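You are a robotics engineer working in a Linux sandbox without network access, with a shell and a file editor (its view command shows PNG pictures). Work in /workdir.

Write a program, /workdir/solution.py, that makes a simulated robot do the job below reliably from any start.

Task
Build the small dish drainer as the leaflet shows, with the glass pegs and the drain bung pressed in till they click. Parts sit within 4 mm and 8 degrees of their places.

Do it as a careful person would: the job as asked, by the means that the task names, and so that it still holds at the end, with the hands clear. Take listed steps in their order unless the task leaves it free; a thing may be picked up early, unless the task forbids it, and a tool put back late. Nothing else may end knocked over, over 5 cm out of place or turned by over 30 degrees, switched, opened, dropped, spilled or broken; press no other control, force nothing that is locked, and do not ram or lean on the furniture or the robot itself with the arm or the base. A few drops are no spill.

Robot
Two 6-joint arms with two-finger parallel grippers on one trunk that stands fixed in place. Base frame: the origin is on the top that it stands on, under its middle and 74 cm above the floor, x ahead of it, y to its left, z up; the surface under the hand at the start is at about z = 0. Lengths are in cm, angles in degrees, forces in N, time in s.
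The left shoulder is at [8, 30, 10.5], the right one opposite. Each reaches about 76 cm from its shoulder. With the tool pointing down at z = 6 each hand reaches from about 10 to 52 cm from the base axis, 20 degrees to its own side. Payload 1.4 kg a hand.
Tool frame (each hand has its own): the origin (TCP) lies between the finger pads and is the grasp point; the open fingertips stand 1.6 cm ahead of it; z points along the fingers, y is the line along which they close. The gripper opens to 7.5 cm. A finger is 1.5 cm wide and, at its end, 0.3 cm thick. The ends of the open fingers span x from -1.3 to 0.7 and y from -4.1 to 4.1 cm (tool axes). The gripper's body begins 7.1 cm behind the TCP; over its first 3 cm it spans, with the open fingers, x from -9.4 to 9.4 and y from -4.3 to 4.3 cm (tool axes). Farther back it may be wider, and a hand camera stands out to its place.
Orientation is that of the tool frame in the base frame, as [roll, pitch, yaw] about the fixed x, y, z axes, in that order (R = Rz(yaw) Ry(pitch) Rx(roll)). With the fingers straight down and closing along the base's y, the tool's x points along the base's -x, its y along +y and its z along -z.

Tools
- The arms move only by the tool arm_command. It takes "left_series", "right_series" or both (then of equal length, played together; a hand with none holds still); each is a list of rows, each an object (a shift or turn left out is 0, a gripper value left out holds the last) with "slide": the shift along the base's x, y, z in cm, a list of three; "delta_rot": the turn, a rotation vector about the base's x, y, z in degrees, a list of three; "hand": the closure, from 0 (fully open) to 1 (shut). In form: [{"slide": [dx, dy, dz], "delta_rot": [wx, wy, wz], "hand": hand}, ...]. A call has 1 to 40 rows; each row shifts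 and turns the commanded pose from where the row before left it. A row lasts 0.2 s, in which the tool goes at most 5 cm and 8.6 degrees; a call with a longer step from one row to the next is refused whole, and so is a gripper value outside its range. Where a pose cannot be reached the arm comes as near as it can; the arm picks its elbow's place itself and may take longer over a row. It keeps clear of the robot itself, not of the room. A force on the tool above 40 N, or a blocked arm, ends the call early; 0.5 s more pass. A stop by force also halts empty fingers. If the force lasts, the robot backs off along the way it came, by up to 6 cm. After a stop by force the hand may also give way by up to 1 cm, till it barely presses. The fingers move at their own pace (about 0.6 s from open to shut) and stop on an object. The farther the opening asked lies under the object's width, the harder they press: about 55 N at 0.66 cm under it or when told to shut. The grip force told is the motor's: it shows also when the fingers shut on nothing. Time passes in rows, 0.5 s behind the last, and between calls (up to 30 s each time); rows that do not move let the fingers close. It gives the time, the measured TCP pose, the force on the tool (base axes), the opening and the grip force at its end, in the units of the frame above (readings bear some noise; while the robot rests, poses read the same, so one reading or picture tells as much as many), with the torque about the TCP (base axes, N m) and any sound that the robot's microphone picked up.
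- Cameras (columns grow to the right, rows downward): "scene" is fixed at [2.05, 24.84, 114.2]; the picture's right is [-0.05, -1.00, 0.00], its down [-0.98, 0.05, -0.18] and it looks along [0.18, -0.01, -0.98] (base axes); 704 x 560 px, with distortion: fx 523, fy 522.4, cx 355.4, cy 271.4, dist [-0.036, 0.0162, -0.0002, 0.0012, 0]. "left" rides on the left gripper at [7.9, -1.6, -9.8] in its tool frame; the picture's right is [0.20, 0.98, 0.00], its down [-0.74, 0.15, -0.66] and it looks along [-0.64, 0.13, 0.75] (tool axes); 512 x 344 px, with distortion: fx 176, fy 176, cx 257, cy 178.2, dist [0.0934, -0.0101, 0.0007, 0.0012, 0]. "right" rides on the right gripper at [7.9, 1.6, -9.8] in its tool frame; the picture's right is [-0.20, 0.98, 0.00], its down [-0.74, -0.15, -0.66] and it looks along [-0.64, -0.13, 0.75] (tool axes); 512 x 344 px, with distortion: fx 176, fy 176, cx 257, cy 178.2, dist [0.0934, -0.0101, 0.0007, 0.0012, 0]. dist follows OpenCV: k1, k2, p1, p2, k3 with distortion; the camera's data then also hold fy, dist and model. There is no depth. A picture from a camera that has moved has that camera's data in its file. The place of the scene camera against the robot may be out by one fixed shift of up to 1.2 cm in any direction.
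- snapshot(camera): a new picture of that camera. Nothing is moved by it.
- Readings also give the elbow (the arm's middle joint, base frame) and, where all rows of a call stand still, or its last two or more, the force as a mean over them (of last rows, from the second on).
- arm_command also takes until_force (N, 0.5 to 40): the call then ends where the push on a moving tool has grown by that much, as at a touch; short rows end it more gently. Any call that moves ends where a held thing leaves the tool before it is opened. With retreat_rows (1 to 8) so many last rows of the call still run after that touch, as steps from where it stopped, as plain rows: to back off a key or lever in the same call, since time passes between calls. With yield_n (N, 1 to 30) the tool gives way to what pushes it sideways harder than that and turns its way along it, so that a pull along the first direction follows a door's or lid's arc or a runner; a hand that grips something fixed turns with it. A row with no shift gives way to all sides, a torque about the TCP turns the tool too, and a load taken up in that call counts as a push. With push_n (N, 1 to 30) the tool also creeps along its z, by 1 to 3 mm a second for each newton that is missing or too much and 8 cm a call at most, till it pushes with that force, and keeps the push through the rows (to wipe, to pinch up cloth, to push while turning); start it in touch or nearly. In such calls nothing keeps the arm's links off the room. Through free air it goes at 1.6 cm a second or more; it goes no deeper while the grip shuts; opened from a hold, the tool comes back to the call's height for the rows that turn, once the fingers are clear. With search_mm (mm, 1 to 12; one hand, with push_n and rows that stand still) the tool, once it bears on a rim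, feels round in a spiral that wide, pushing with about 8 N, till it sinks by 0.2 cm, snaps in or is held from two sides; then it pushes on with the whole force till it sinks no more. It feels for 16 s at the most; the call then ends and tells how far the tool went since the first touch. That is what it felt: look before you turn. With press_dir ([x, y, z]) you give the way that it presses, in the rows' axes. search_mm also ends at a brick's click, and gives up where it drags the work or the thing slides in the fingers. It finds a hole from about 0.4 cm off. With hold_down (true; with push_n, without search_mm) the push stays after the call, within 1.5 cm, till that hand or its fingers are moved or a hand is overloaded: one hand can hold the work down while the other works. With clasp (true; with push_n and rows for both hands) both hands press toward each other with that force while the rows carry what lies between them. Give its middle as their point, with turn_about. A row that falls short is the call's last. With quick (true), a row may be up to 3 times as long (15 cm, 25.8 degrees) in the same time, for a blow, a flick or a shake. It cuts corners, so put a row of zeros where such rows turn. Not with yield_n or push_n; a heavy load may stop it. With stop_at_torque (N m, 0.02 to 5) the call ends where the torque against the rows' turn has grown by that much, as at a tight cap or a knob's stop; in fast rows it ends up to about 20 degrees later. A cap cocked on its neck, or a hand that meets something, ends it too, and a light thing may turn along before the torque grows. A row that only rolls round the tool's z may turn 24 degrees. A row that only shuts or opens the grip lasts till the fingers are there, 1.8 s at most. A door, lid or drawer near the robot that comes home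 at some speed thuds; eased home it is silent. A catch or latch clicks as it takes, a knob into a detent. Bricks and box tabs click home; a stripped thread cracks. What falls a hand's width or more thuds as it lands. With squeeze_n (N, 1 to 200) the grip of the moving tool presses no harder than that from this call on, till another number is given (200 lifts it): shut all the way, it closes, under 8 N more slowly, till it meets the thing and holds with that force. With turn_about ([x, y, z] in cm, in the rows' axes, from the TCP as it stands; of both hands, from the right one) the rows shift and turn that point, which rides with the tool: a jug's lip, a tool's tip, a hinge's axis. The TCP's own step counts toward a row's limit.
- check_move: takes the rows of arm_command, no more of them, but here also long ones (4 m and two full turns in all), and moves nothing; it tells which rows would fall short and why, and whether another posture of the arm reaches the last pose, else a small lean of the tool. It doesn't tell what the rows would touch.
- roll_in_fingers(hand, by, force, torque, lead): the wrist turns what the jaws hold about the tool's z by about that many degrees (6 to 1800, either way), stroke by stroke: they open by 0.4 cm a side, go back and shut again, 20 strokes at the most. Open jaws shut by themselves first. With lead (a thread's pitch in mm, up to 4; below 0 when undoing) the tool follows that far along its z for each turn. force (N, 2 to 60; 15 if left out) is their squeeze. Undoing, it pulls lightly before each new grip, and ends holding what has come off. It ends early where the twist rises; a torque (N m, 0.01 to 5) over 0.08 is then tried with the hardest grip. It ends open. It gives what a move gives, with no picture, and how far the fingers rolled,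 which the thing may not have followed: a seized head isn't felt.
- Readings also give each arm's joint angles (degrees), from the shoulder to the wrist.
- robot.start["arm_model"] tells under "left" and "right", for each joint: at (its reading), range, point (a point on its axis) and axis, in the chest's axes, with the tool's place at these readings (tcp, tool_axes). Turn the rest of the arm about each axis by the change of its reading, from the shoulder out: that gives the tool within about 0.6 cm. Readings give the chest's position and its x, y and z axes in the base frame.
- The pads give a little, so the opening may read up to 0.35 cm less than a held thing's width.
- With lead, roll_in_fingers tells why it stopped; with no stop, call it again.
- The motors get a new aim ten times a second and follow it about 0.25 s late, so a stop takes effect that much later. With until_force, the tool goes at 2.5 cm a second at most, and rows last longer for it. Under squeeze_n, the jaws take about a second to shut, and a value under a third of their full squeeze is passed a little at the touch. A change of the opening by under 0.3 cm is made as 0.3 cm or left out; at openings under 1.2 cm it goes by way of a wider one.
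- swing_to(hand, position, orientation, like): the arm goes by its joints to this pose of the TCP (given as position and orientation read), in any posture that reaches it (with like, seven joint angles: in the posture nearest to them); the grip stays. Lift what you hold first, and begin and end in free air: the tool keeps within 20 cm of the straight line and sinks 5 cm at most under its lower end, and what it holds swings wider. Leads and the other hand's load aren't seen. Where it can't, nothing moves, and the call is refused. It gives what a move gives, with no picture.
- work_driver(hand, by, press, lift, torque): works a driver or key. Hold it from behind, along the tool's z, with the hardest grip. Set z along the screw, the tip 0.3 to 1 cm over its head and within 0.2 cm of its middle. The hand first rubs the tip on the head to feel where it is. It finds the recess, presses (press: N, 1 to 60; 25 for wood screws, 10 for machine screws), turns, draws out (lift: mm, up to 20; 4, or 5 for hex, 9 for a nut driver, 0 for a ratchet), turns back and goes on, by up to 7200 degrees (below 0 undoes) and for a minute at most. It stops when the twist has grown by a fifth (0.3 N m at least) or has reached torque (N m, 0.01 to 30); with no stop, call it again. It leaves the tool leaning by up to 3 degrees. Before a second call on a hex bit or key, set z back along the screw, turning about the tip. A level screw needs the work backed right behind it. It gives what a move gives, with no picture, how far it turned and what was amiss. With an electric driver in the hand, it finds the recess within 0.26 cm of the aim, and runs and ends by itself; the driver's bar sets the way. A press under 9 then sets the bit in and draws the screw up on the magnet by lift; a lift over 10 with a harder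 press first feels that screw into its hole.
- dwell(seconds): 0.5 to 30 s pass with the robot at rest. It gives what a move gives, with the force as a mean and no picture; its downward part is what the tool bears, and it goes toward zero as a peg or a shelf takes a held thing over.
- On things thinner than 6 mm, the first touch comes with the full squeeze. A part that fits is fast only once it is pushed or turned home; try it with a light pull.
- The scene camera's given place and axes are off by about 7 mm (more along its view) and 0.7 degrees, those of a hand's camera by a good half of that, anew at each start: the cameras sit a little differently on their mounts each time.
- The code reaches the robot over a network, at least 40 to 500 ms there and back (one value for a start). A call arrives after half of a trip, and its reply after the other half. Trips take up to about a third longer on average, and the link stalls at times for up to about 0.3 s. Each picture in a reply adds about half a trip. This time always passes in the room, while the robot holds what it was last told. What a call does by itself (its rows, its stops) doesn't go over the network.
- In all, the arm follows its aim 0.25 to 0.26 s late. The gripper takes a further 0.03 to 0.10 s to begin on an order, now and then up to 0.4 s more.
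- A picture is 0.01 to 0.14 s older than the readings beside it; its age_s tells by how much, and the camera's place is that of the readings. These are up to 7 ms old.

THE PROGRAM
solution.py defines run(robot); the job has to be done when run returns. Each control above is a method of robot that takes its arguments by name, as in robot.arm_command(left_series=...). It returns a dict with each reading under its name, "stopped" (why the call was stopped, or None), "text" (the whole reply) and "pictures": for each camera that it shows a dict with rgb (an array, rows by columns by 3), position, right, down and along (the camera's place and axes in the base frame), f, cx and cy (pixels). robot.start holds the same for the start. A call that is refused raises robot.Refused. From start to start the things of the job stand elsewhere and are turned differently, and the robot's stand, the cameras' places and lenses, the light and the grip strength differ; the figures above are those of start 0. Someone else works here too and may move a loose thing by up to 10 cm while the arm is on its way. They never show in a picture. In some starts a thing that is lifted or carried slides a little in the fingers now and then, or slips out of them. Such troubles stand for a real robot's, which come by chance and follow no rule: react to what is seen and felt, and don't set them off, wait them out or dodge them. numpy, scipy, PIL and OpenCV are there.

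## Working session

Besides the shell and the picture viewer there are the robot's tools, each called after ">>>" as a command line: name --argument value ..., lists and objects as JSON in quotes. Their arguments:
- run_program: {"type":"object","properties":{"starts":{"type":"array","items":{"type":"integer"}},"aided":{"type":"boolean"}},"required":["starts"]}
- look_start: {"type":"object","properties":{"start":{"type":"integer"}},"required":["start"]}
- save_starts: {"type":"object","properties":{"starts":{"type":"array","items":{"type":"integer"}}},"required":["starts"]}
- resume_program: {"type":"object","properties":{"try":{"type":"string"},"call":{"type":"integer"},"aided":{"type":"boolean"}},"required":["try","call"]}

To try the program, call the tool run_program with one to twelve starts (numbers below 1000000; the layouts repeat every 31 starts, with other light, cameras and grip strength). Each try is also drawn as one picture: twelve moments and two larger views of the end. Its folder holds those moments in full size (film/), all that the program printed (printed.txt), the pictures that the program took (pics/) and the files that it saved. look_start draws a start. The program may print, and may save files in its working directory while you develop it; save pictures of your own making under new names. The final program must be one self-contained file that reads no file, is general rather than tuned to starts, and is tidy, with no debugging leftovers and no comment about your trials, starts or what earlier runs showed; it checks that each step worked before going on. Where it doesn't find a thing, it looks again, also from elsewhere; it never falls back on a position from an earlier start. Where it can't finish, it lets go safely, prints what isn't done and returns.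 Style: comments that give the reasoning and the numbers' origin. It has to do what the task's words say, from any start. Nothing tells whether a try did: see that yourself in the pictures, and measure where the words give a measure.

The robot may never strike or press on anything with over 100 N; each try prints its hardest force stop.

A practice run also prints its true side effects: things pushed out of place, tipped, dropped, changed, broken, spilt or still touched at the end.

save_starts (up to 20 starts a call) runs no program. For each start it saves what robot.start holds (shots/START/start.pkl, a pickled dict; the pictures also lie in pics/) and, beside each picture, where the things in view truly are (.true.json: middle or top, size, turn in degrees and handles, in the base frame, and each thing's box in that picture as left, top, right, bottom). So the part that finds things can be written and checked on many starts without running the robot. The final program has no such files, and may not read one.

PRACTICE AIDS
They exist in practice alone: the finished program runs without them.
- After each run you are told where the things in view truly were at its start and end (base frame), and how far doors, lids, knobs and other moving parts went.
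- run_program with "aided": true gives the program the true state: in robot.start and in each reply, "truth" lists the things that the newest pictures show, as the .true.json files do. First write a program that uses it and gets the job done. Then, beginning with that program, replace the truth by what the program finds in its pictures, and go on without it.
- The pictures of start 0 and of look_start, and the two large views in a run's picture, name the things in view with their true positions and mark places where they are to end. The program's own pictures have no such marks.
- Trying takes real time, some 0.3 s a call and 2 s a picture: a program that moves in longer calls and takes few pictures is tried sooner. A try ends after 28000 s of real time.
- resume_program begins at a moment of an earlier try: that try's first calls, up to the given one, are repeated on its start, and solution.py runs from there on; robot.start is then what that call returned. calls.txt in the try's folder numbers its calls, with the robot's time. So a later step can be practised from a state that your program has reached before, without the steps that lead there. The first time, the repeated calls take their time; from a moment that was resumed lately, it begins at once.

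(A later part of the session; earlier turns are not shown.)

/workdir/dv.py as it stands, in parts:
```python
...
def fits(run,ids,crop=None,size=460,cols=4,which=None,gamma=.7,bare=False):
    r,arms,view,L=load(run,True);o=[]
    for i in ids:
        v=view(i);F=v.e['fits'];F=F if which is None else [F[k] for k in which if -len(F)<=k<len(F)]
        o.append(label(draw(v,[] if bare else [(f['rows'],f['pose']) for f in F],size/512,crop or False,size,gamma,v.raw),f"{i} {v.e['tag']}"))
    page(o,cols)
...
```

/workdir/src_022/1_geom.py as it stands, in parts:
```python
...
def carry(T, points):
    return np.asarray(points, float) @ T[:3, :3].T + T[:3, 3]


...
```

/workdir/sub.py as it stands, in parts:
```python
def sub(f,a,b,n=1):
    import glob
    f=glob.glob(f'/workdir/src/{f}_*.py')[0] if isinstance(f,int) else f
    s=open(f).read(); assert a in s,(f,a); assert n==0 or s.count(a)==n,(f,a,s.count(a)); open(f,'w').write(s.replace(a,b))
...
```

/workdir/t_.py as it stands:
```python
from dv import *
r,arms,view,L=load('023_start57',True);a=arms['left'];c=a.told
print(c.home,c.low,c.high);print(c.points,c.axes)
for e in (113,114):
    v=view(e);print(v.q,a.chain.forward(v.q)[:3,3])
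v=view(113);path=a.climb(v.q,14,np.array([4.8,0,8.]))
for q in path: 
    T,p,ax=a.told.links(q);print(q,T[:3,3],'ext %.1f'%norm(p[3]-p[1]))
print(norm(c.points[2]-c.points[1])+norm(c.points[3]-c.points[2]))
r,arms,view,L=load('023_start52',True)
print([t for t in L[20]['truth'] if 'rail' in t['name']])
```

```bash
cd /workdir; sed -n 290,560p src/8_job.py
```

```text
        if (arm.pose - goal)[2, 3] > (0.6 if stopped else 1.2):
            raise Trouble('the fingers met something on their way down')
        arm.grip(0)
        if abs(arm.opening + 0.1 - how.width) > 0.3:
            raise Trouble(f'the fingers shut to {arm.opening} cm on the {part.kind.name}')
        TAG[0] = f'shut {part.kind.name}'  #D
        view = arm.look()
        say()  #D
        seen = self.sight(view, root, 0.15, 1)
        part.parent, part.local = arm, inv(arm.pose) @ seen @ inv(root.pose) @ part.pose
        say(' raw', motion(part.local @ grip), end='')  #D
        if part.kind is hoop_kind:
            # The pads set its plane; only the place within that plane comes from the picture.
            x, _, z, _, pitch, _ = motion(part.local @ grip)
            part.local = pose((x, 0, z), pitch * Y) @ inv(grip)
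        arm.load, arm.width, self.holds = part, arm.opening, [part.local]
        say(' shut', arm.opening, motion(part.local @ grip), 'axis', arm.pose[:3, 2], 'x', arm.pose[:3, 0], arm.q)  #D

    @property
    def feet(self):
        part = self.arm.load
        return carry(part.local, part.kind.feet)

    def gauge(self, part, seat):
        """The tool pose at which the held part is in its seat, from a new picture of both."""
        view = self.arm.look()
        place, local = self.sight_site(view, part) @ seat, self.sight_held(view, part)
        say(' off', motion(inv(place) @ self.arm.pose @ local))  #D
        return place @ inv(local)

    def offset(self, goal):
        """How far the held part is from its seat (tray axes): sideways at its middle, and upward
        at its highest foot."""
        away = (carry(self.arm.pose, self.feet) - carry(goal, self.feet)) @ self.tray.pose[:3, :3]
        return np.r_[away[:, :2].mean(0), away[:, 2].max()]

    def land(self, goal, offset, play=0.11, tries=3):
        self.arm.land(shifted(goal, self.tray.pose[:3, :3] @ offset), self.feet, play, tries)

    def lift(self, by):
        self.arm.move(shifted(self.arm.pose, by * Z), self.pivot, step=0.5)

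    def sink(self, by):
        """Down at 6 mm a second, till the part touches."""
        self.arm.move(shifted(self.arm.pose, -by * Z), self.pivot, step=0.125, until_force=4)

    def feel(self, part, goal):
        """Stand the part on the rim beside its seat, which tells how far it has slid in the
        fingers. A hoop that has sagged is also pushed level on its two feet."""
        arm, how = self.arm, HANDLING[part.kind]
        height = max(self.offset(goal)[2], how.entry) + 1.2
        self.lift(height - self.offset(goal)[2])
        self.land(goal, (0.6, 0, height - 0.4), 0.2, 2)
        self.sink(height - how.inside)
        arm.push(10 if part.kind is hoop_kind else 3)
        slid = self.offset(goal)[2] - how.entry
        say(' NOTE feel %.2f' % slid, motion(inv(goal @ part.local) @ arm.pose @ part.local), arm.force)  #D
        if abs(slid) > 0.2:
            slide = inv(arm.pose) @ shifted(arm.pose, -slid * Z)
            part.local, goal = slide @ part.local, goal @ inv(slide)
            self.holds = [part.local]
        return goal

    def insert(self, part, seat):
        """Get the part into the mouth of its seat. The arm lands with about as much scatter as
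        the seats have play, so it dips gently, and after a miss tries the next likeliest spot."""
        arm, how, aim = self.arm, HANDLING[part.kind], Aim()
        TAG[0] = f'over {part.kind.name}'  #D
        self.sight_site(self.hover(self.tray.pose @ seat @ inv(part.local)), part, 3)
        say()  #D
        self.travel(shifted(self.tray.pose @ seat, (how.entry + 2.5) * Z) @ inv(part.local))
        TAG[0] = f'align {part.kind.name}'  #D
        gap = 1.6       # the first dip starts high, in case the part has slid down unseen
        self.land(self.gauge(part, seat), (how.entry + gap) * Z, 0.3, 1)
        for attempt in range(20):
            if attempt % 2 == 0:
                goal = self.gauge(part, seat)
            self.land(goal, (how.entry + gap) * Z + aim.best)
            if norm(self.offset(goal)[:2]) > 1.5:
                raise Trouble(f'the {part.kind.name} could not be brought over its seat')
            arm.clicked, gap = False, 0.5
            self.sink(self.offset(goal)[2] - how.inside + 0.45)
            offset = self.offset(goal)
            say(' PECK', aim.best[:2], np.r_[offset, turn_of(inv(goal @ part.local) @ arm.pose @ part.local)], arm.force, arm.opening)  #D
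            if offset[2] <= how.inside or how.clicks and arm.clicked:
                return goal
            if offset[2] < how.entry + 0.3:
                stop = 'rim' if offset[2] > how.entry - 0.3 else 'ribs'
                aim.missed(offset, stop if part is self.divider else None)
            if offset[2] > how.entry + 0.3 or attempt % 6 == 3:
                goal = self.feel(part, goal)
            elif how.stiff and attempt % 2:
                arm.push(8, search_mm=4)
                say(' RUB', motion(inv(goal @ part.local) @ arm.pose @ part.local))  #D
                if self.offset(goal)[2] <= how.inside:
                    goal = self.gauge(part, seat)       # rubbing can turn it between the pads
                    if self.offset(goal)[2] <= how.inside:
                        return goal
            self.lift(how.entry + 1.1 - self.offset(goal)[2])
        raise Trouble(f'the {part.kind.name} did not go into its seat')

    def press(self, part, goal, hard):
        """Push a part home that has entered its seat, and take the load off again."""
        arm, how = self.arm, HANDLING[part.kind]
        VERBOSE[0] = True  #D
        if self.offset(goal)[2] > 0:
            arm.move(shifted(goal, -0.2 * Z), self.pivot, step=0.25, until_force=5)
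        say(' DOWN', motion(inv(goal @ part.local) @ arm.pose @ part.local))  #D
        if part is self.bung and not arm.clicked:       # too low to tell its rim by the height
            arm.push(10, search_mm=4)
            arm.push(1)
        # Push fits take 5 to 25 N; near 30 N the joints' friction can trip the robot's own stop.
        for force in (15, 22, 28, 30) if hard else (9, 12):
            if not (arm.clicked if how.clicks else self.offset(goal)[2] < 0.25):
                arm.push(force)
                arm.push(1)
        VERBOSE[0] = False  #D

    def release(self, part, parent, local):
        part.parent, part.local, self.arm.load = parent, local, None
        self.arm.grip(HANDLING[part.kind].opening)
        self.rise(part.pose[2, 3] + part.kind.top + 1.5, step=1)

    def proudness(self, part, local):
        return carry(local, part.kind.feet)[:, 2].max() - self.seat[2, 3]

    def inspect(self, part, seat):
        """Whether a part that was let go is down in its seat. Seen from aside, a part that stands
        proud shows it; a doubt is settled from the other side."""
        T, fits = self.arm.pose, []
        TAG[0] = f'placed {part.kind.name}'  #D
        for side in np.array([1, -1]) * np.sign(T[:3, 1] @ self.tray.pose[:3, 0]):
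            aside = (7 * side * T[:3, 1] - 3 * T[:3, 0]) * (1, 1, 0)
            view = self.view_from(shifted(T, aside + (OVER_ALL - carry(T, FINGERTIP)[2]) * Z))
            fit = Fit(view, self.scene.outline(view, part),
                      inv(view.camera) @ self.sight_tray(view, part, 2) @ seat,
                      spread((0.12, 0.12, 0.45), (1, 1.5, 0.7 * (part.kind.repeat > 1))))
            fit.local = seat @ inv(fit.guess) @ fit.pose
            height = self.proudness(part, fit.local)
            say(' placed %.2f %d' % (fit.share, fit.count), fit.step, 'height %.2f' % height)  #D
            if fit.share > 0.5 and height < HANDLING[part.kind].proud:
                return True
            fits.append(fit)
        fit = max(fits, key=lambda fit: fit.share)
        if fit.share <= 0.5:
            part.parent, part.local = None, part.pose
            raise Missing(part, 'did not stay in its seat')
        part.local = fit.local
        return False

    def attempt(self, part, seat):
        """One go at a part, from wherever it is; True once it is home."""
        how = HANDLING[part.kind]
        self.use(self.arm)
        for thing in (self.tray, part.root):
            if thing.missing:
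                self.search(thing)
        standing = part.parent is self.tray
        if standing and self.proudness(part, part.local) < how.proud:
            return True
        if not self.arm.load:
            grip, self.seat = self.choose(part, seat)
            if not standing:
                self.origin = part.parent, part.local
            self.failed.append(grip)
            self.take(part, grip)
            self.failed.pop()
            if not (standing and how.clicks):
                self.lift(how.entry + 1 if standing else how.lift)
        seat = self.seat
        goal = self.gauge(part, seat) if standing and how.clicks else self.insert(part, seat)
        # A hard push needs a nearly upright tool; otherwise the part is taken anew in its seat.
        hard = how.clicks and (standing or self.arm.pose[2, 2] < -np.cos(22 * RAD))
        self.press(part, goal, hard)
        if hard and not self.arm.clicked:
            if part is self.bung:       # it may have tipped between the pads; the table rights it
                self.set_down()
            raise Trouble(f'the {part.kind.name} did not click')
        self.release(part, self.tray, seat)
        return how.clicks and self.arm.clicked or self.inspect(part, seat)

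    def install(self, part, seat):
        """Bring a part home, starting over from whatever state a trouble leaves."""
        self.origin, self.seat, self.failed = (part.parent, part.local), seat, []
        for arm in self.arms:
            arm.clicked = False
        for attempt in range(7):
            try:
                say('==', part.kind.name, attempt, CALLS[0])  #D
                if self.attempt(part, seat):
                    self.seated.append(part)
                    return
                say('NOTE not home')  #D
            except Lost as trouble:
                say('\nTROUBLE', trouble)  #D
                print(f'Giving up: {trouble}.')
                break
            except Trouble as trouble:
                say('\nTROUBLE', trouble)  #D
                VERBOSE[0] = False  #D
                print(f'Starting over: {trouble}.')
                self.withdraw()
        self.abandoned.append(part)
        try:
            self.set_down()
        except Trouble as trouble:
            raise Lost(f'{trouble} while the {part.kind.name} was being put back') from None

    def set_down(self):
        """Take a part that will not go in back to where it came from."""
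        part, (parent, local) = self.arm.load, self.origin
        if part:
            place = local if parent is None else parent.pose @ local
            self.travel(shifted(place, 4 * Z) @ inv(part.local))
            self.sink(4.3)
            self.release(part, parent, local)

    def withdraw(self):
        """Out of harm's way, with whatever is held."""
        try:
            if not self.arm.load:
                self.arm.grip(self.arm.opening + 1.2)
            self.rise(OVER_ALL, step=1)
        except Trouble as trouble:
            print(f'Trouble: {trouble}.')

    def build(self):
        self.survey()

        def pick(parts, way):
            """The part not yet seated that stands farthest in this direction."""
            return max((part for part in parts if part not in self.seated + self.abandoned),
                       key=lambda part: -99 if part.root.local is None else part.pose[:3, 3] @ way)

        for y in (9, 0):
            self.install(pick(self.rails, Y), flat(-4.5, y, 0, FLOOR))
        if not self.abandoned:
            for x in HOLES:
                self.install(pick(self.hoops, X), flat(x - 4.5, 4.5, 90, FLOOR))
        self.install(self.cup, flat(*FRAME[:2], 0, FLOOR))
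        if self.cup in self.seated:
            self.install(self.divider, flat(*FRAME[:2], 0, FLOOR + 0.4))
        for x, y, _ in SOCKETS:
            self.install(pick(self.pegs, -X), flat(x, y, 0, FLOOR))
        self.install(self.bung, flat(*RING[:2], 0, FLOOR))


def run(robot):
    robot = Counted(robot)  #D
    job = Job(robot)
    try:
        job.build()
        job.park()
    except Trouble as trouble:
        print(f'Giving up: {trouble}.')
    finally:  #D
        save_log(robot)  #D
    left = [thing.kind.name for thing in job.scene.things
            if thing.kind in HANDLING and thing not in job.seated]
    print(f"Not done: {', '.join(left)}." if left else 'All parts are in their seats.')
```

```bash
cd /workdir; cat dv.py sub.py t.sh sayv.sh part.sh dig.py drops.py ex9.py; ls runs | tail -30
```

```text
# offline helpers on top of the program's own classes
import pickle,glob,sys
import numpy as np,cv2
np.set_printoptions(precision=2,suppress=True,linewidth=200)
for f in sorted(glob.glob('/workdir/src/[1-9]_*.py')): exec(compile(open(f).read(),f,'exec'))
from mont import mont
def draw(view,items,s=3,crop=True,size=460,gamma=.7,rgb=None):
    im=(255*((view.rgb if rgb is None else rgb)[:,:,::-1].clip(0,255)/255.)**gamma).astype(np.uint8);U=[]
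    for o,T in items:
        at,n,seen,J=view.trace(getattr(o,'rows',o),T);U.append(at[seen])
    A=np.vstack(U+[np.zeros((0,2))])
    if crop is True and len(A):
        lo=A.min(0)-8;hi=A.max(0)+8;c=(lo+hi)/2;s=size/max(hi-lo);W=H=size
    elif crop and crop is not True:
        c=np.array(crop[:2]);s=size/crop[2];W=H=size
    else: c=np.array([256,125]);W,H=int(512*s),int(250*s)
    M=np.array([[s,0,W/2-c[0]*s],[0,s,H/2-c[1]*s]]);im=cv2.warpAffine(im,M,(W,H),flags=cv2.INTER_CUBIC)
    for u,col in zip(U,[(0,0,255),(0,255,255),(255,0,255),(255,255,0)]*9):
        for p in u@M[:,:2].T+M[:,2]: cv2.circle(im,(int(p[0]*16),int(p[1]*16)),13,col,-1,cv2.LINE_AA,4)
    return im
def label(im,t): cv2.putText(im,str(t),(4,16),0,.55,(0,255,255),1,cv2.LINE_AA);return im
def page(ims,cols=4,name='m'): mont(ims,f'/workdir/v/{name}.png',cols,1,False,1)
class Fake:
    def __init__(s,start): s.start=start
def load(run,calibrated=False):
    d=pickle.load(open(f'/workdir/runs/{run}/log.pkl','rb'));r=Fake(d['start']);arms={s:Arm(r,s) for s in('left','right')}
    def view(i,cal=calibrated):
        e=d['log'][i];a=arms[e['side']];a.q=e['q'];a.opening=e['opening']
        if cal: a.chain.offsets=e['offsets'];a.chain.stand=e['stand'];a.mount=e['mount']
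        v=View(e['pic'],a);v.e=e;v.raw=e['pic']['rgb'];return v
    return r,arms,view,d['log']
def truth(s):
    import json
    o={}
    for f in glob.glob(f'/workdir/shots/{s%31}/pics/*.true.json'):
        for t in json.load(open(f))['things']:
            if t['centre'] not in [u['centre'] for u in o.get(t['name'],[])]: o.setdefault(t['name'],[]).append(t)
    return o
def fits(run,ids,crop=None,size=460,cols=4,which=None,gamma=.7,bare=False):
    r,arms,view,L=load(run,True);o=[]
    for i in ids:
        v=view(i);F=v.e['fits'];F=F if which is None else [F[k] for k in which if -len(F)<=k<len(F)]
        o.append(label(draw(v,[] if bare else [(f['rows'],f['pose']) for f in F],size/512,crop or False,size,gamma,v.raw),f"{i} {v.e['tag']}"))
    page(o,cols)
def shapefit(obs,make,p0,sd,iters=6,quiet=False):
    """obs: list of (view, T_cam_from_obj guess, doubt 6x6, keep(rows)->mask or None); make(p)->rows. Per-view pose + shared shape."""
    p0=np.array(p0,float);p=p0.copy();sd=np.array(sd,float);n=len(p);xs=[np.zeros(6) for _ in obs]
    for it in range(iters):
        reach=4 if it<2 else 3 if it<4 else 2
        rows=make(p);D=[]
        for k in range(n):
            q=p.copy();q[k]+=1e-4;D.append(make(q))
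        N=n+6*len(obs);H=np.zeros((N,N));g=np.zeros(N);H[:n,:n]=np.diag(sd**-2.);g[:n]=-(p-p0)/sd**2;sh=[]
        for i,(v,G,C,keep) in enumerate(obs):
            T=G@pose(*xs[i].reshape(2,3));at,nr,seen,J=v.trace(rows,T)
            if keep is not None: seen&=keep(rows)
            Jp=np.stack([((v.trace(d,T)[0]-at)*nr).sum(1)/1e-4 if len(d)==len(rows) else 0*at[:,0] for d in D],1)[seen]
            steps,st=v.contrast(at[seen],nr[seen],rows[seen,KIND],reach)
            l,m,r=st[:,:-2],st[:,1:-1],st[:,2:];pk=(m>l)&(m>=r)&(m>.5);me=pk*np.sqrt(np.maximum(m,0))*np.exp(-(steps[1:-1]/reach)**2)
            k=np.arange(len(m)),me.argmax(1);l,m,r=l[k],m[k],r[k];off=steps[1:-1][k[1]]+(r-l)/np.maximum(8*m-4*(l+r),1e-6)
            w=pk[k]*np.clip(m/2,0,1)/(1+(3*off/reach)**2)/.5
            A=np.zeros((len(off),N));A[:,:n]=Jp;sl=slice(n+6*i,n+6*i+6);A[:,sl]=J[seen];Ci=inv(C+1e-9*np.eye(6))
            H+=A.T*w@A;g+=A.T@(w*off);H[sl,sl]+=Ci;g[sl]-=Ci@xs[i];sh.append(np.mean((w>.3)&(abs(off)<1)))
        d=np.linalg.solve(H,g);p+=d[:n]
        for i in range(len(obs)):xs[i]=xs[i]+d[n+6*i:n+6*i+6]
    if not quiet:
        with np.printoptions(precision=3): print('p',p,'\nsd',np.sqrt(np.diag(inv(H))[:n]))
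        print('share',np.array(sh))
    return p,[G@pose(*x.reshape(2,3)) for (v,G,C,k),x in zip(obs,xs)]
def rect(e,c,half,kind,wall,corner,n,radius=0):
    for s in(-1,1):
        a,b=half
        e.add(c+np.c_[np.linspace(corner-a,a-corner,n[0]),np.full(n[0],s*b),np.zeros(n[0])],-s*X,kind,face=wall*s*Y,radius=radius)
        e.add(c+np.c_[np.full(n[1],s*a),np.linspace(corner-b,b-corner,n[1]),np.zeros(n[1])],s*Y,kind,face=wall*s*X,radius=radius)
def seg(e,a,b,n,kind,**m):
    a,b=np.array(a,float),np.array(b,float);e.add(a+(np.arange(n)[:,None]+.5)/n*(b-a),unit(b-a),kind,**m)
def named(P,f): return lambda p:f(type('G',(),dict(zip(P,p))))
def run_fit(obs,P,SD,f,iters=8):
    mk=named(P,f);p,Ts=shapefit(obs,mk,list(P.values()),[SD.get(k,.3) for k in P],iters)
    print(' '.join('%s %.2f'%(k,x) for k,x in zip(P,p)));return mk(p),Ts
def sub(f,a,b,n=1):
    import glob
    f=glob.glob(f'/workdir/src/{f}_*.py')[0] if isinstance(f,int) else f
    s=open(f).read(); assert a in s,(f,a); assert n==0 or s.count(a)==n,(f,a,s.count(a)); open(f,'w').write(s.replace(a,b))
def between(f,a,b,new):
    import glob
    f=glob.glob(f'/workdir/src/{f}_*.py')[0] if isinstance(f,int) else f
    s=open(f).read(); i=s.index(a); j=s.index(b,i+1) if b else len(s); open(f,'w').write(s[:i]+new+s[j:])
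#!/bin/bash
# runs stdin as a dev script with dv loaded
cd /workdir; rm -f v/m.png; (echo "from dv import *"; cat) > t_.py; python3 t_.py
#!/bin/bash
# compact view of a run's say.txt
sed 's/\[ */[/g; s/ *\]/]/g; s/  */ /g; s/\([[ -]\)0\./\1./g; s/-\.\([] ]\)/0\1/g; s/; the commanded pose now lies.*//' /workdir/runs/$1/say.txt
#!/bin/bash
# part.sh RUN KIND [from] [to]: compact log of these blocks
./sayv.sh $1 | awk -v k="$2" -v a="${3:-1}" -v b="${4:-99}" '/^== /{on=0; if($2==k){n++; on=(n>=a&&n<=b)}} on' | sed -E "s/stopped in row.*asked//; s/ L[0-9.]+//g; s/ x \[[^]]*\]//; s/ raw \[[^]]*\]//; s/, 'press_dir': \[0, 0, -1\]//" | grep -v "^ >.*until_force': 4} *$" | cut -c1-${W:-230}
#!/usr/bin/env python3
import sys,re,subprocess,glob
for run in sum((sorted(glob.glob('/workdir/runs/'+a+('*' if '_' not in a else ''))) for a in sys.argv[1:]),[]):
    run=run.split('/')[-1]
    t=subprocess.run(['/workdir/sayv.sh',run],capture_output=True,text=True).stdout
    line=[]
    for blk in t.split('== ')[1:]:
        name=blk.split('\n')[0].split();ev=[]
        v=re.search(r' v(\d+) ',blk)
        for m in re.finditer(r'SLID|RUB|pin [a-z ]+ \S+|SEARCH \w+|REFOUND|TROUBLE [^\n]*|left the tool|placed (\S+) (\d+) (\[[^\]]*\])|NOTE [^\n]*|cal \w+',blk):
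            s=m.group(0)
            if s.startswith('placed'):
                z=float(m.group(3).strip('[]').split()[2].replace('-.','-0.') if m.group(3).strip('[]').split()[2]!='.' else 0)
                if float(m.group(1))>=.6 and z<.3: continue
                s='placed %s/%s z%.2f'%(m.group(1),m.group(2),z)
            ev.append({'SLID':'S','RUB':'~'}.get(s,'<'+s.replace('TROUBLE ','!').replace('NOTE ','')[:70]+'>'))
        n=blk.count('PECK')
        line.append(name[0][0]+str(n)+(''.join(ev)+('@c%s/v%s'%(name[2],v.group(1) if v else '') if n>6 or any(len(e)>1 or e=='S' for e in ev) else '')))
    print('#',run,' '.join(line))
from dv import *
NAME={'rail':'drainer rail','hoop':'plate hoop','peg':'glass peg','divider':'cup divider','bung':'drain bung','cup':'cutlery cup'}
KINDS={k.name:k for k in globals().values() if isinstance(k,Kind)}
def drops(runs=None):
    for run in runs or sorted(glob.glob('/workdir/runs/024*')):
        run=run.split('/')[-1];r,arms,view,L=load(run,True);i=0
        while i<len(L):
            if L[i]['tag'].startswith('drop'):
                name=L[i]['tag'].split()[1];things=L[i]['things'];vs=[view(k) for k in range(i,i+7)]
                for v in vs:v.arm.table=v.e['table']
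                scene=Scene();part=None
                for n,T,miss,par in things:
                    if T is None: continue
                    t=scene.add(KINDS[n],None,T);t.par=par
                    if miss and n==name and par is None: part=t
                c=carry(part.pose,part.kind.top/2*Z)
                tr={tuple(t['centre']):t for v in vs for t in v.e['truth'] or [] if t['name']==NAME[name]}
                known=[carry(t.pose,t.kind.top/2*Z) for t in scene.things if t.kind is part.kind and t is not part]
                old={tuple(t['centre']) for e in L[:i] for t in e['truth'] or [] if t['name']==NAME[name] and e['tag'].startswith('drop')}
                tr=[t for k,t in tr.items() if all(norm(np.array(k)-q)>1.6 for q in known) or t.get('tilt',0)>15]
                tr.sort(key=lambda t:(any(norm(np.array(t['centre'])-o)<.5 for o in old),norm((t['centre']-c)[:2])))
                yield dict(run=run,i=i,name=name,stage=L[i]['tag'][-1],views=vs,scene=scene,part=part,centre=c,truth=tr[0] if tr else None)
                i+=7
            else:i+=1
if __name__=='__main__':
    ims={}
    for d in drops():
        t=d['truth'];print(d['run'][-2:],d['i'],d['name'],d['stage'],'from',d['centre'].round(0),t and (t['centre'],t['tilt'],'%.0f'%norm((t['centre']-d['centre'])[:2])))
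        v=d['views'][0];p=np.array(t['centre']) if t else d['centre']*(1,1,0)
        ims.setdefault(d['name'],[]).append(label(draw(v,[],1,(*v.pixels(carry(inv(v.camera),p)),150),300,.7,v.raw),'%s %d'%(d['run'][-2:],d['i'])))
    page(ims['hoop'],4,'hoops');page(ims['divider']+ims['bung'],4,'m')

class Ex(Job):
    def drop(self, part, seat):
        rng = self.rng; how = HANDLING[part.kind]; self.failed = []
        say('== drop', part.kind.name, CALLS[0])
        try:
            for _ in range(2):
                try:
                    if part.root.missing: self.search(part.root)
                    grip, self.seat = self.choose(part, seat)
                    self.take(part, grip); break
                except Missing: self.withdraw()
            arm = self.arm; stage = rng.choice(3, p=(.4, .35, .25))
            self.lift(how.lift + rng.uniform(.3, 2.5))
            goal = shifted(self.tray.pose @ self.seat, (how.entry + rng.uniform(.5, 2.5)) * Z) @ inv(part.local)
            if stage:
                path = arm.route(arm.chain.solve(goal, pivot=self.pivot)[0], OVER_ALL, self.pivot)
                arm.follow(path if stage == 2 else path[:int(len(path) * rng.uniform(.1, .8)) + 1])
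            part.parent, part.local, arm.load = None, part.pose, None; part.missing = True
            arm.grip(how.width + 1); arm.send([{}] * 3)
            self.rise(OVER_ALL); arm.grip(7.5)
            TAG[0] = f'drop {part.kind.name} {stage}'
            centre = carry(part.pose, part.kind.top / 2 * Z)
            for h, b in CIRCUIT: self.look_at(centre, h, b)
            say(TAG[0], centre, len(LOG) - 7)
            part.local = None
        except Trouble as t:
            say('TROUBLE', t); self.withdraw()
        self.abandoned.append(part)
    def build(self):
        self.rng = rng = np.random.default_rng(int(self.arm.robot.start['pictures']['left']['rgb'].sum()))
        self.survey()
        def pick(parts, way):
            return max((part for part in parts if part not in self.seated + self.abandoned),
                       key=lambda part: -99 if part.root.local is None else part.pose[:3, 3] @ way)
        self.install(pick(self.rails, Y), flat(-4.5, 9, 0, FLOOR))
        bad = rng.random() < .4
        (self.drop if bad else self.install)(pick(self.rails, Y), flat(-4.5, 0, 0, FLOOR))
        if not bad: self.install(pick(self.hoops, X), flat(HOLES[0] - 4.5, 4.5, 90, FLOOR))
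        for x in HOLES[1:3]: self.drop(pick(self.hoops, X), flat(x - 4.5, 4.5, 90, FLOOR))
        self.drop(self.divider, flat(*FRAME[:2], 0, FLOOR + 0.4))
        for x, y, _ in SOCKETS[1:3]: self.drop(pick(self.pegs, -X), flat(x, y, 0, FLOOR))
        self.drop(self.bung, flat(*RING[:2], 0, FLOOR))
        if rng.random() < .5: self.drop(self.cup, flat(*FRAME[:2], 0, FLOOR))
Job = Ex
021_start14
021_start16
021_start17
021_start20
021_start21
021_start22
021_start5
021_start8
021_start9
022_start22
023_start33
023_start34
023_start37
023_start38
023_start41
023_start44
023_start47
023_start51
023_start52
023_start53
023_start57
023_start61
024_start62
024_start63
024_start64
024_start68
024_start69
024_start70
024_start71
024_start74
```

```bash
cd /workdir; python3 - <<'E'
from sub import *
sub('drops.py',"                c=carry(part.pose,part.kind.top/2*Z)\n","                if part is None or len(L)<i+7: i+=7; continue\n                c=carry(part.pose,part.kind.top/2*Z)\n")
E
python3 drops.py; W=250 ./part.sh 024_start62 rail 2 4
```

```text
62 104 hoop 2 from [33. 43.  8.] ([28.7, 41.9, 1.1], 90, '4')
62 114 hoop 1 from [35. 55. 20.] ([33.7, 75.1, 2.1], 90, '20')
62 124 divider 0 from [27. -6.  9.] ([28.1, -14.5, 2.4], 90, '9')
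62 134 peg 2 from [21. 39.  8.] ([20.0, 38.4, 6.2], 0, '2')
62 144 peg 0 from [36.  7.  9.] ([34.1, 5.8, 5.6], 1, '2')
62 154 bung 0 from [20. -2.  3.] None
63 36 hoop 0 from [29. 63. 11.] ([27.2, 65.3, 6.7], 90, '3')
63 46 hoop 0 from [26. 64.  9.] ([30.5, 65.2, 3.6], 93, '5')
63 56 divider 2 from [31. 17. 16.] ([28.0, 5.0, 0.2], 90, '12')
63 66 peg 2 from [19. 40. 10.] ([23.3, 38.8, 3.2], 87, '5')
63 76 peg 0 from [33.  1.  9.] ([33.6, 0.3, 5.6], 1, '1')
63 86 bung 2 from [18. 17.  4.] None
63 96 cup 1 from [19.  5. 15.] ([16.8, -5.6, 2.8], 90, '11')
64 22 rail 0 from [41. 20.  4.] ([42.0, 19.1, 0.9], 0, '1')
64 32 hoop 2 from [29. 43.  9.] ([30.6, 42.8, 5.5], 0, '2')
64 42 hoop 2 from [29. 40.  9.] ([28.5, 34.4, 1.1], 90, '5')
64 52 divider 2 from [29. 17. 15.] ([30.2, 24.0, 3.8], 98, '7')
64 62 peg 0 from [31.  0.  9.] ([31.1, -0.3, 5.6], 0, '1')
64 72 peg 0 from [31.  5.  8.] ([31.4, 4.9, 5.6], 0, '1')
64 82 bung 0 from [10. -4.  4.] None
68 24 rail 0 from [45. 15.  3.] ([45.1, 15.3, 0.9], 0, '0')
68 34 hoop 0 from [39. 63. 10.] ([38.7, 63.0, 7.7], 0, '0')
68 44 hoop 0 from [35. 63. 11.] ([35.3, 63.5, 7.7], 0, '0')
68 54 divider 0 from [24. -6.  9.] ([22.3, -12.4, 2.6], 93, '6')
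68 64 peg 1 from [27. 35. 22.] ([18.5, 34.5, 2.3], 79, '9')
68 74 peg 0 from [32. -1. 10.] ([32.2, -0.9, 5.6], 1, '0')
68 84 bung 0 from [16. -5.  3.] None
68 94 cup 1 from [21.  7. 18.] ([24.4, 2.7, 2.8], 90, '6')
69 37 hoop 1 from [29. 48. 19.] ([45.6, 42.2, 0.5], 92, '17')
69 47 hoop 0 from [25. 62. 10.] ([25.0, 62.7, 7.7], 0, '1')
69 57 divider 1 from [30. 13. 20.] ([23.3, 9.8, 1.3], 88, '8')
69 67 peg 0 from [32.  2. 10.] ([32.5, 2.0, 5.6], 1, '1')
69 77 peg 2 from [17. 32.  9.] ([17.8, 32.5, 6.2], 0, '1')
69 87 bung 0 from [9. 5. 5.] ([7.6, 2.2, 1.2], 119, '3')
69 97 cup 0 from [21.  4.  6.] ([21.1, 4.5, 4.5], 5, '0')
70 37 hoop 2 from [30. 43.  9.] ([29.8, 37.9, 2.9], 90, '5')
70 47 hoop 1 from [21. 64. 15.] ([18.0, 66.0, 6.7], 90, '4')
70 57 divider 1 from [28. -8. 15.] ([27.8, -15.2, 2.4], 90, '7')
70 67 peg 1 from [30. 27. 22.] ([16.7, 27.5, 2.3], 80, '13')
70 77 peg 0 from [33. -1.  8.] ([33.3, -0.3, 5.6], 0, '1')
70 87 bung 0 from [18. -8.  5.] ([19.3, -8.0, 1.3], 0, '2')
71 24 rail 2 from [28. 35.  4.] ([28.0, 35.6, 1.7], 0, '0')
71 34 hoop 1 from [34. 53. 19.] ([36.2, 64.7, 1.8], 90, '12')
71 44 hoop 0 from [32. 60. 10.] ([38.9, 61.3, 1.9], 108, '7')
71 54 divider 1 from [36. -8. 17.] ([43.2, -8.3, 0.2], 90, '8')
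71 64 peg 2 from [20. 39.  8.] ([20.5, 38.9, 6.2], 0, '0')
71 74 peg 2 from [20. 31.  9.] ([23.3, 24.9, 2.4], 78, '7')
71 84 bung 0 from [17. -5.  4.] None
74 36 hoop 0 from [38. 61. 10.] ([33.6, 62.7, 6.7], 90, '4')
74 46 hoop 2 from [32. 35.  8.] ([31.4, 34.7, 7.3], 0, '1')
74 56 divider 2 from [30. 12. 16.] ([30.6, -11.9, 1.1], 84, '24')
74 66 peg 1 from [32. -2. 19.] ([28.4, 1.4, 1.4], 99, '5')
74 76 peg 0 from [35. -8. 10.] ([35.0, -8.7, 5.6], 0, '0')
74 90 bung 1 from [16.  9. 16.] None
74 100 cup 2 from [30. 12.  7.] ([29.8, 11.7, 5.7], 7, '1')
== rail 0 50
 v18 rail .99 188 [-.21 -.1 .02 -.41 .04 -.38] v19 rail .64 134 [-.06 -.01 .07 -.02 .06 .06]
 v20 rail .88 116 [-.13 .03 . -.32 .22 -.4] shut 2.16 [-.11 .01 .01 -.15 .13 .78] axis [. -.01 -1.] [23.18 38.09 78.25 67.66 88.66 -64.49]
 v21 base .98 400 [.13 -.11 .07 .1 -.06 -.16]
 v22 base .99 310 [. .09 .01 -.13 .1 -.27] held .82 .82 109 [0 .01 . -.11 .19 .09] [-.02 .01 0 -.14 .59 0] off [.26 -.31 4.13 -.14 -.75 1.2]
 v23 base 1.00 306 [-.17 0 -.02 -.16 .14 .16] held .84 .86 108 [0 .01 .01 -.09 .21 .06] [-.02 .01 . -.13 .59 -.01] off [.12 -.01 3.02 .02 -.11 .13]
 PECK [. .] [.44 -.09 .8 -.14 -.9 -.31] [-1. .6 -.3] 2.16
 >73 t161 l p [29.07 35.54 3.28] z [0 -.02 -1.] F [-1.9 -.6 1.2] op 2.16 {'until_force': 5}  
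 DOWN [.42 -.11 .45 -.31 -1.31 -.05]
 >74 t163 l p [29.06 35.53 3.24] z [0 -.03 -1.] F [-.6 -.4 8.5] op 2.16 {'push_n': 9} 
 >75 t166 l p [29.1 35.55 3.28] z [0 -.02 -1.] F [-1.2 -.6 2.2] op 2.16 {'push_n': 1} 
 >76 t168 l p [29.1 35.47 3.22] z [0 -.03 -1.] F [-.2 1.7 11.5] op 2.16 {'push_n': 12} 
 >77 t170 l p [29.17 35.57 3.34] z [0 -.02 -1.] F [.4 1.3 1.2] op 2.16 {'push_n': 1} 
 v24 base .74 487 [.09 -.04 .06 .01 -.04 -.11] placed .60 175 [.14 .05 .41 -.44 -.1 1.64] height .44
 v25 base .78 447 [.12 -.01 .16 .69 -.26 -.22] placed .72 184 [.18 .11 .5 -.23 -.92 -.38] height .72
NOTE not home
== rail 1 83
 v26 base .85 591 [.01 .23 .04 .08 .04 .22] v27 base .88 431 [-.08 .07 0 .2 .02 -.18]
 v28 base .84 365 [-.03 .11 -.04 -.02 .08 -.02] shut 2.16 [.01 -.04 .12 -.26 .43 -.36] axis [. -.01 -1.] [-23.01 .42 125.58 58.26 89.09 68.81]
 v29 base .98 398 [.12 0 .06 .1 -.04 .11]
 v30 base 1.00 312 [-.08 .09 -.02 -.17 .19 -.08] held .62 .65 92 [-.02 -.03 -.03 0 -.28 -.32] [.05 -.03 -.04 -.01 -2.34 .12] off [.32 -.12 4.05 .13 -1.1 .38]
 v31 base 1.00 307 [-.19 .01 -.04 -.12 .15 .22] held .64 .71 94 [-.02 -.03 -.07 0 -.62 -.3] [.02 -.02 -.04 -.01 -1.82 -.07] off [.18 .02 3.16 -.15 -.35 .14]
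 PECK [. .] [.14 -.05 .58 .13 -.59 -.03] [-.2 .1 3.8] 2.14
 >105 t216 l p [29.16 35.82 3.43] z [. .01 -1.] F [-1.9 -1.4 .9] op 2.14 {'until_force': 5}  
 DOWN [.19 -.01 .43 .04 -.69 -.14]
 >106 t218 l p [29.16 35.82 3.4] z [. .01 -1.] F [-1.4 1.1 5.9] op 2.14 {'push_n': 9} 
 >107 t221 l p [29.21 35.85 3.45] z [. .01 -1.] F [.8 1.1 1.5] op 2.14 {'push_n': 1} 
 >108 t223 l p [29.18 35.83 3.39] z [. .01 -1.] F [-1.2 1.9 11.2] op 2.14 {'push_n': 12} 
 >109 t225 l p [29.22 35.87 3.46] z [. .01 -1.] F [-.2 1. 3.4] op 2.14 {'push_n': 1} 
 v32 base .80 441 [.09 . .14 .36 -.45 -.11] placed .67 172 [.1 .12 .43 .01 -.59 -.93] height .57
 v33 base .68 473 [.07 .07 .05 .1 -.07 .15] placed .57 162 [.06 .11 .5 -.4 .47 1.44] height .62
NOTE not home
== rail 2 115
 v34 base .83 534 [.15 .1 .05 -.15 -.08 -.07] v35 base .82 514 [-.05 -.07 -.03 -.18 .09 -.04]
 v36 base .78 379 [-.12 -.03 -.06 -.4 .39 .11] shut 2.14 [. .14 0 -.25 -.08 -.25] axis [0 -.01 -1.] [-22.99 1.14 125.28 57.94 89.27 68.68]
 v37 base .98 403 [.13 -.11 .03 .06 .01 -.12]
 v38 base .98 319 [-.09 .03 -.01 -.13 .11 -.12] held .57 .71 87 [-.08 .11 -.03 .02 -.56 -.49] [.07 .14 .06 .04 -3.45 -.17] SLID off [.6 -.2 4.4 .43 -4.28 .35]
 v39 base .99 305 [-.12 .07 0 -.04 .04 .2] held .54 .70 .77 92 [-.07 .11 -.01 0 -.62 -.3] [.01 .13 .04 .03 -2.33 -.38] off [-.19 -.16 2.76 -.9 .92 .25]
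 PECK [. .] [.16 .06 1.18 .11 -.55 -.13] [-1.2 -.9 -.2] 2.14
 PECK [-.05 -.02] [.16 -.14 1.17 -.09 -.66 -.03] [1.6 .2 -.7] 2.14
 >142 t300 l p [28.9 35.71 3.22] z [.04 .03 -1.] F [.7 .8 7.4] op 2.16 {'push_n': 8, 'search_mm': 4} ['the left tool went since the first touch: [-.07, .11, -.33]']
 RUB [.26 -.25 .43 2.21 -1.71 -.07]
 v40 base .98 302 [-.01 -.06 .01 -.12 .19 -.24] held .36 .75 .70 107 [-.09 .08 .03 -.08 -.17 -.54] [.18 .14 .15 .06 -6.21 -.39] off [.12 -.94 1.81 .14 -2.2 -.44]
 PECK [-.1 .02] [.33 .06 1. .37 -1.32 -.25] [-1. -1.1 -1.] 2.16
 PECK [-.19 .01] [.41 -.06 .97 .38 -1.42 -.16] [-.8 -1. -1.] 2.16
 NOTE feel -.50 [1.1 .09 .61 .14 -1.69 -.46] [1.9 1.8 .1]
 v41 base .97 305 [-.05 .01 -.02 -.12 .22 .] held .41 .72 96 [.02 .06 -.02 .02 .26 -.59] [.1 .02 -.42 .01 -2.96 -.3] SLID off [1. .33 1.56 .59 -3.36 -.05]
 PECK [-.32 .02] [.21 .02 1.5 .15 -1.47 -.37] [.9 .3 -.1] 2.16
 PECK [-.42 .02] [.13 .01 1.48 .15 -1.28 -.16] [-2.8 -.8 -.9] 2.16
 >167 t372 l p [29.05 35.8 3.17] z [.03 .1 -.99] F [.8 -1.7 7.5] op 2.16 {'push_n': 8, 'search_mm': 4} ['the left tool went since the first touch: [-.02, .13, -.42]']
 RUB [.11 -.1 .46 2.04 -.72 .11]
 v42 base .99 293 [-.13 -.18 -.08 -.45 .21 .27] held .46 .55 .71 110 [-.04 .01 . -.17 -.08 -.84] [.23 .02 -.39 .1 -7.66 -.18] SLID off [.3 .17 .56 2.53 -5.38 -.12]
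 v43 base .98 295 [-.11 -.01 -.03 -.12 .23 .03] held .38 .63 .63 112 [-.05 -.01 -.02 -.2 -.14 -.69] [.21 .03 -.36 .04 -6.81 -.37] off [.37 -.71 .75 .34 -5.24 -.1]
 PECK [-.47 .01] [.01 .1 1.23 .07 -1.27 -.1] [-.9 -.1 -.9] 2.16
 PECK [-.48 -.06] [-.12 -.01 1.14 .36 -1.16 .16] [-2.3 -.8 -.7] 2.16
 >179 t413 l p [28.86 36.02 3.15] z [.04 .18 -.98] F [.5 -.9 8.2] op 2.16 {'push_n': 8, 'search_mm': 4} ['the left tool went since the first touch: [-.12, -.08, .01]']
 RUB [-.03 -.18 .48 2.81 -.48 -.02]
 v44 base .96 298 [-.04 -.16 -.08 -.46 .23 -.03] held .31 .45 .44 97 [0 -.02 .01 0 .03 -.11] [.06 .01 .28 .01 -2.85 -.19] off [-.08 .01 .53 3.1 -.73 .02]
 >181 t415 l p [29.01 35.97 3.18] z [.04 .18 -.98] F [.5 .6 3.2] op 2.16 {'until_force': 5}  
 DOWN [. .07 .56 2.79 -.76 -.14]
 >182 t417 l p [28.99 35.97 3.15] z [.04 .18 -.98] F [1.6 .7 9.4] op 2.16 {'push_n': 9} 
 >183 t419 l p [28.98 35.98 3.18] z [.04 .18 -.98] F [.5 .1 2.5] op 2.16 {'push_n': 1} 
 >184 t421 l p [28.96 35.96 3.13] z [.04 .18 -.98] F [-.1 .7 12.8] op 2.16 {'push_n': 12} 
 >185 t424 l p [28.96 35.97 3.19] z [.04 .18 -.98] F [-.2 -1. 1.5] op 2.16 {'push_n': 1} 
 v45 base .76 405 [.05 .01 .04 -.12 -.07 .21] placed .56 156 [-.15 -.08 .41 -.13 -.46 .54] height .53
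 v46 base .63 439 [.01 -.04 .06 .27 -.1 -.19] placed .63 182 [-.1 -.01 .6 -.01 -1.16 -1.5] height .87
NOTE not home
```

```bash
cd /workdir; ./t.sh <<E
fits('024_start62',[22,23,24,25,26,28],size=760,cols=2,bare=True)
E
```

```text
(no output)
```

View /workdir/v/m.png

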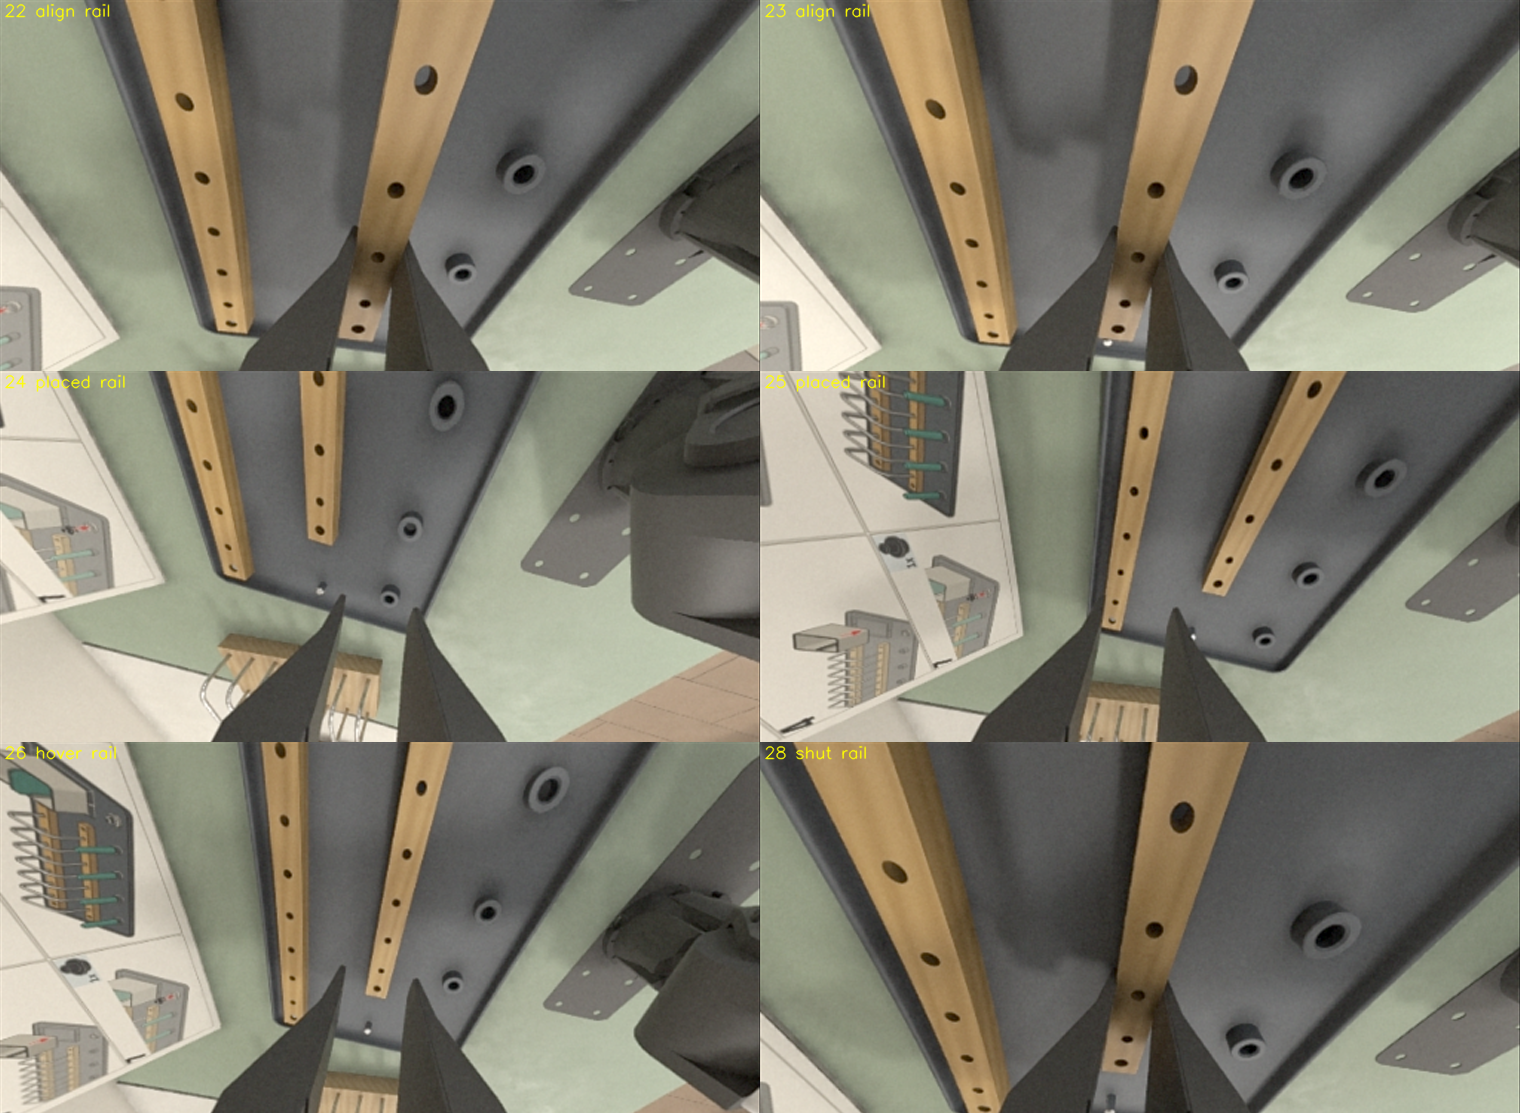

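View /workdir/v/hoops.png

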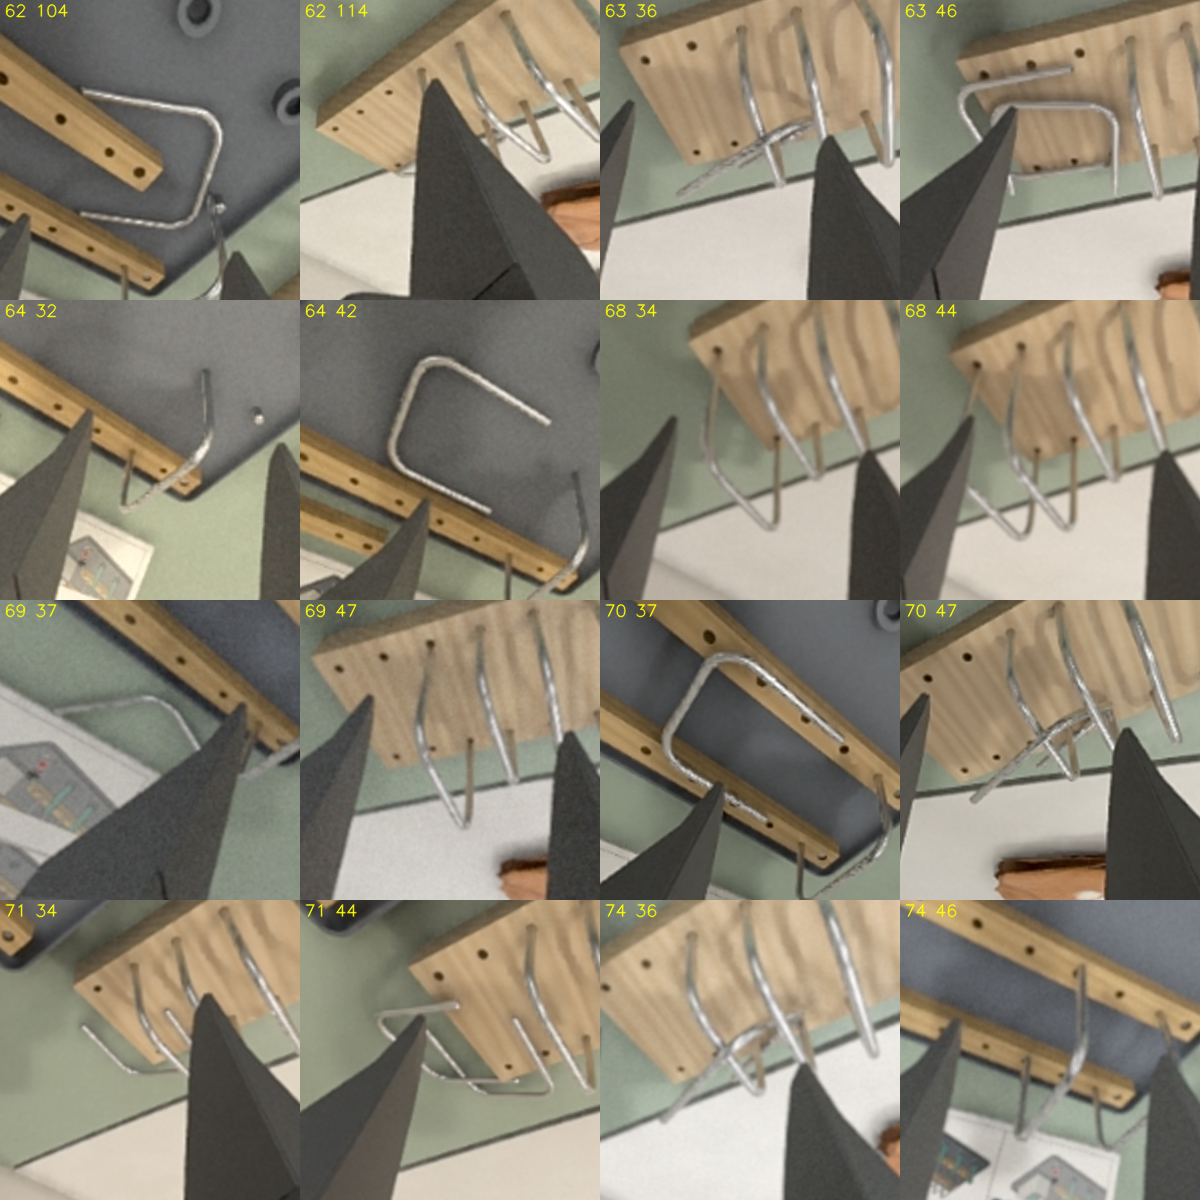

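```bash
cd /workdir; ./t.sh <<E
fits('024_start62',[18,19,20,21],size=760,cols=2,which=[0])
E
for r in runs/01[4-9]* runs/02[0-3]*; do b=$(basename $r); [ -f $r/say.txt ] && ./sayv.sh $b | awk -v r=$b '/^== /{p=$2" "$3} /left the tool|slipped out/{print r, p, substr($0,1,110)}' | grep -v TROUBLE; done; ls -d runs/01[4-9]* runs/02[0-3]* | wc -l
```

```text
016_start30 hoop 0  >123 t300 l p [32.66 64.95 13.13] z [-.08 .36 -.93] F [-.6 .1 .1] op .0 stopped in row 9 (left hand): the hel
016_start4 rail 0  L0.31 >40 t106 l p [40.27 35.01 5.23] z [0 -.01 -1.] F [-1.8 .5 1.] op .0 stopped in row 8 (left hand): the h
017_start12 rail 0  >185 t378 l p [28.38 36.36 5.69] z [-.01 .01 -1.] F [-.6 -1.2 .8] op .0 stopped in row 6 (left hand): the hel
017_start30 divider 1  >958 t2183 l p [32.75 17.54 18.44] z [-.01 -.33 -.95] F [2.7 -.6 1.7] op .0 stopped in row 8 (left hand): the
63
```

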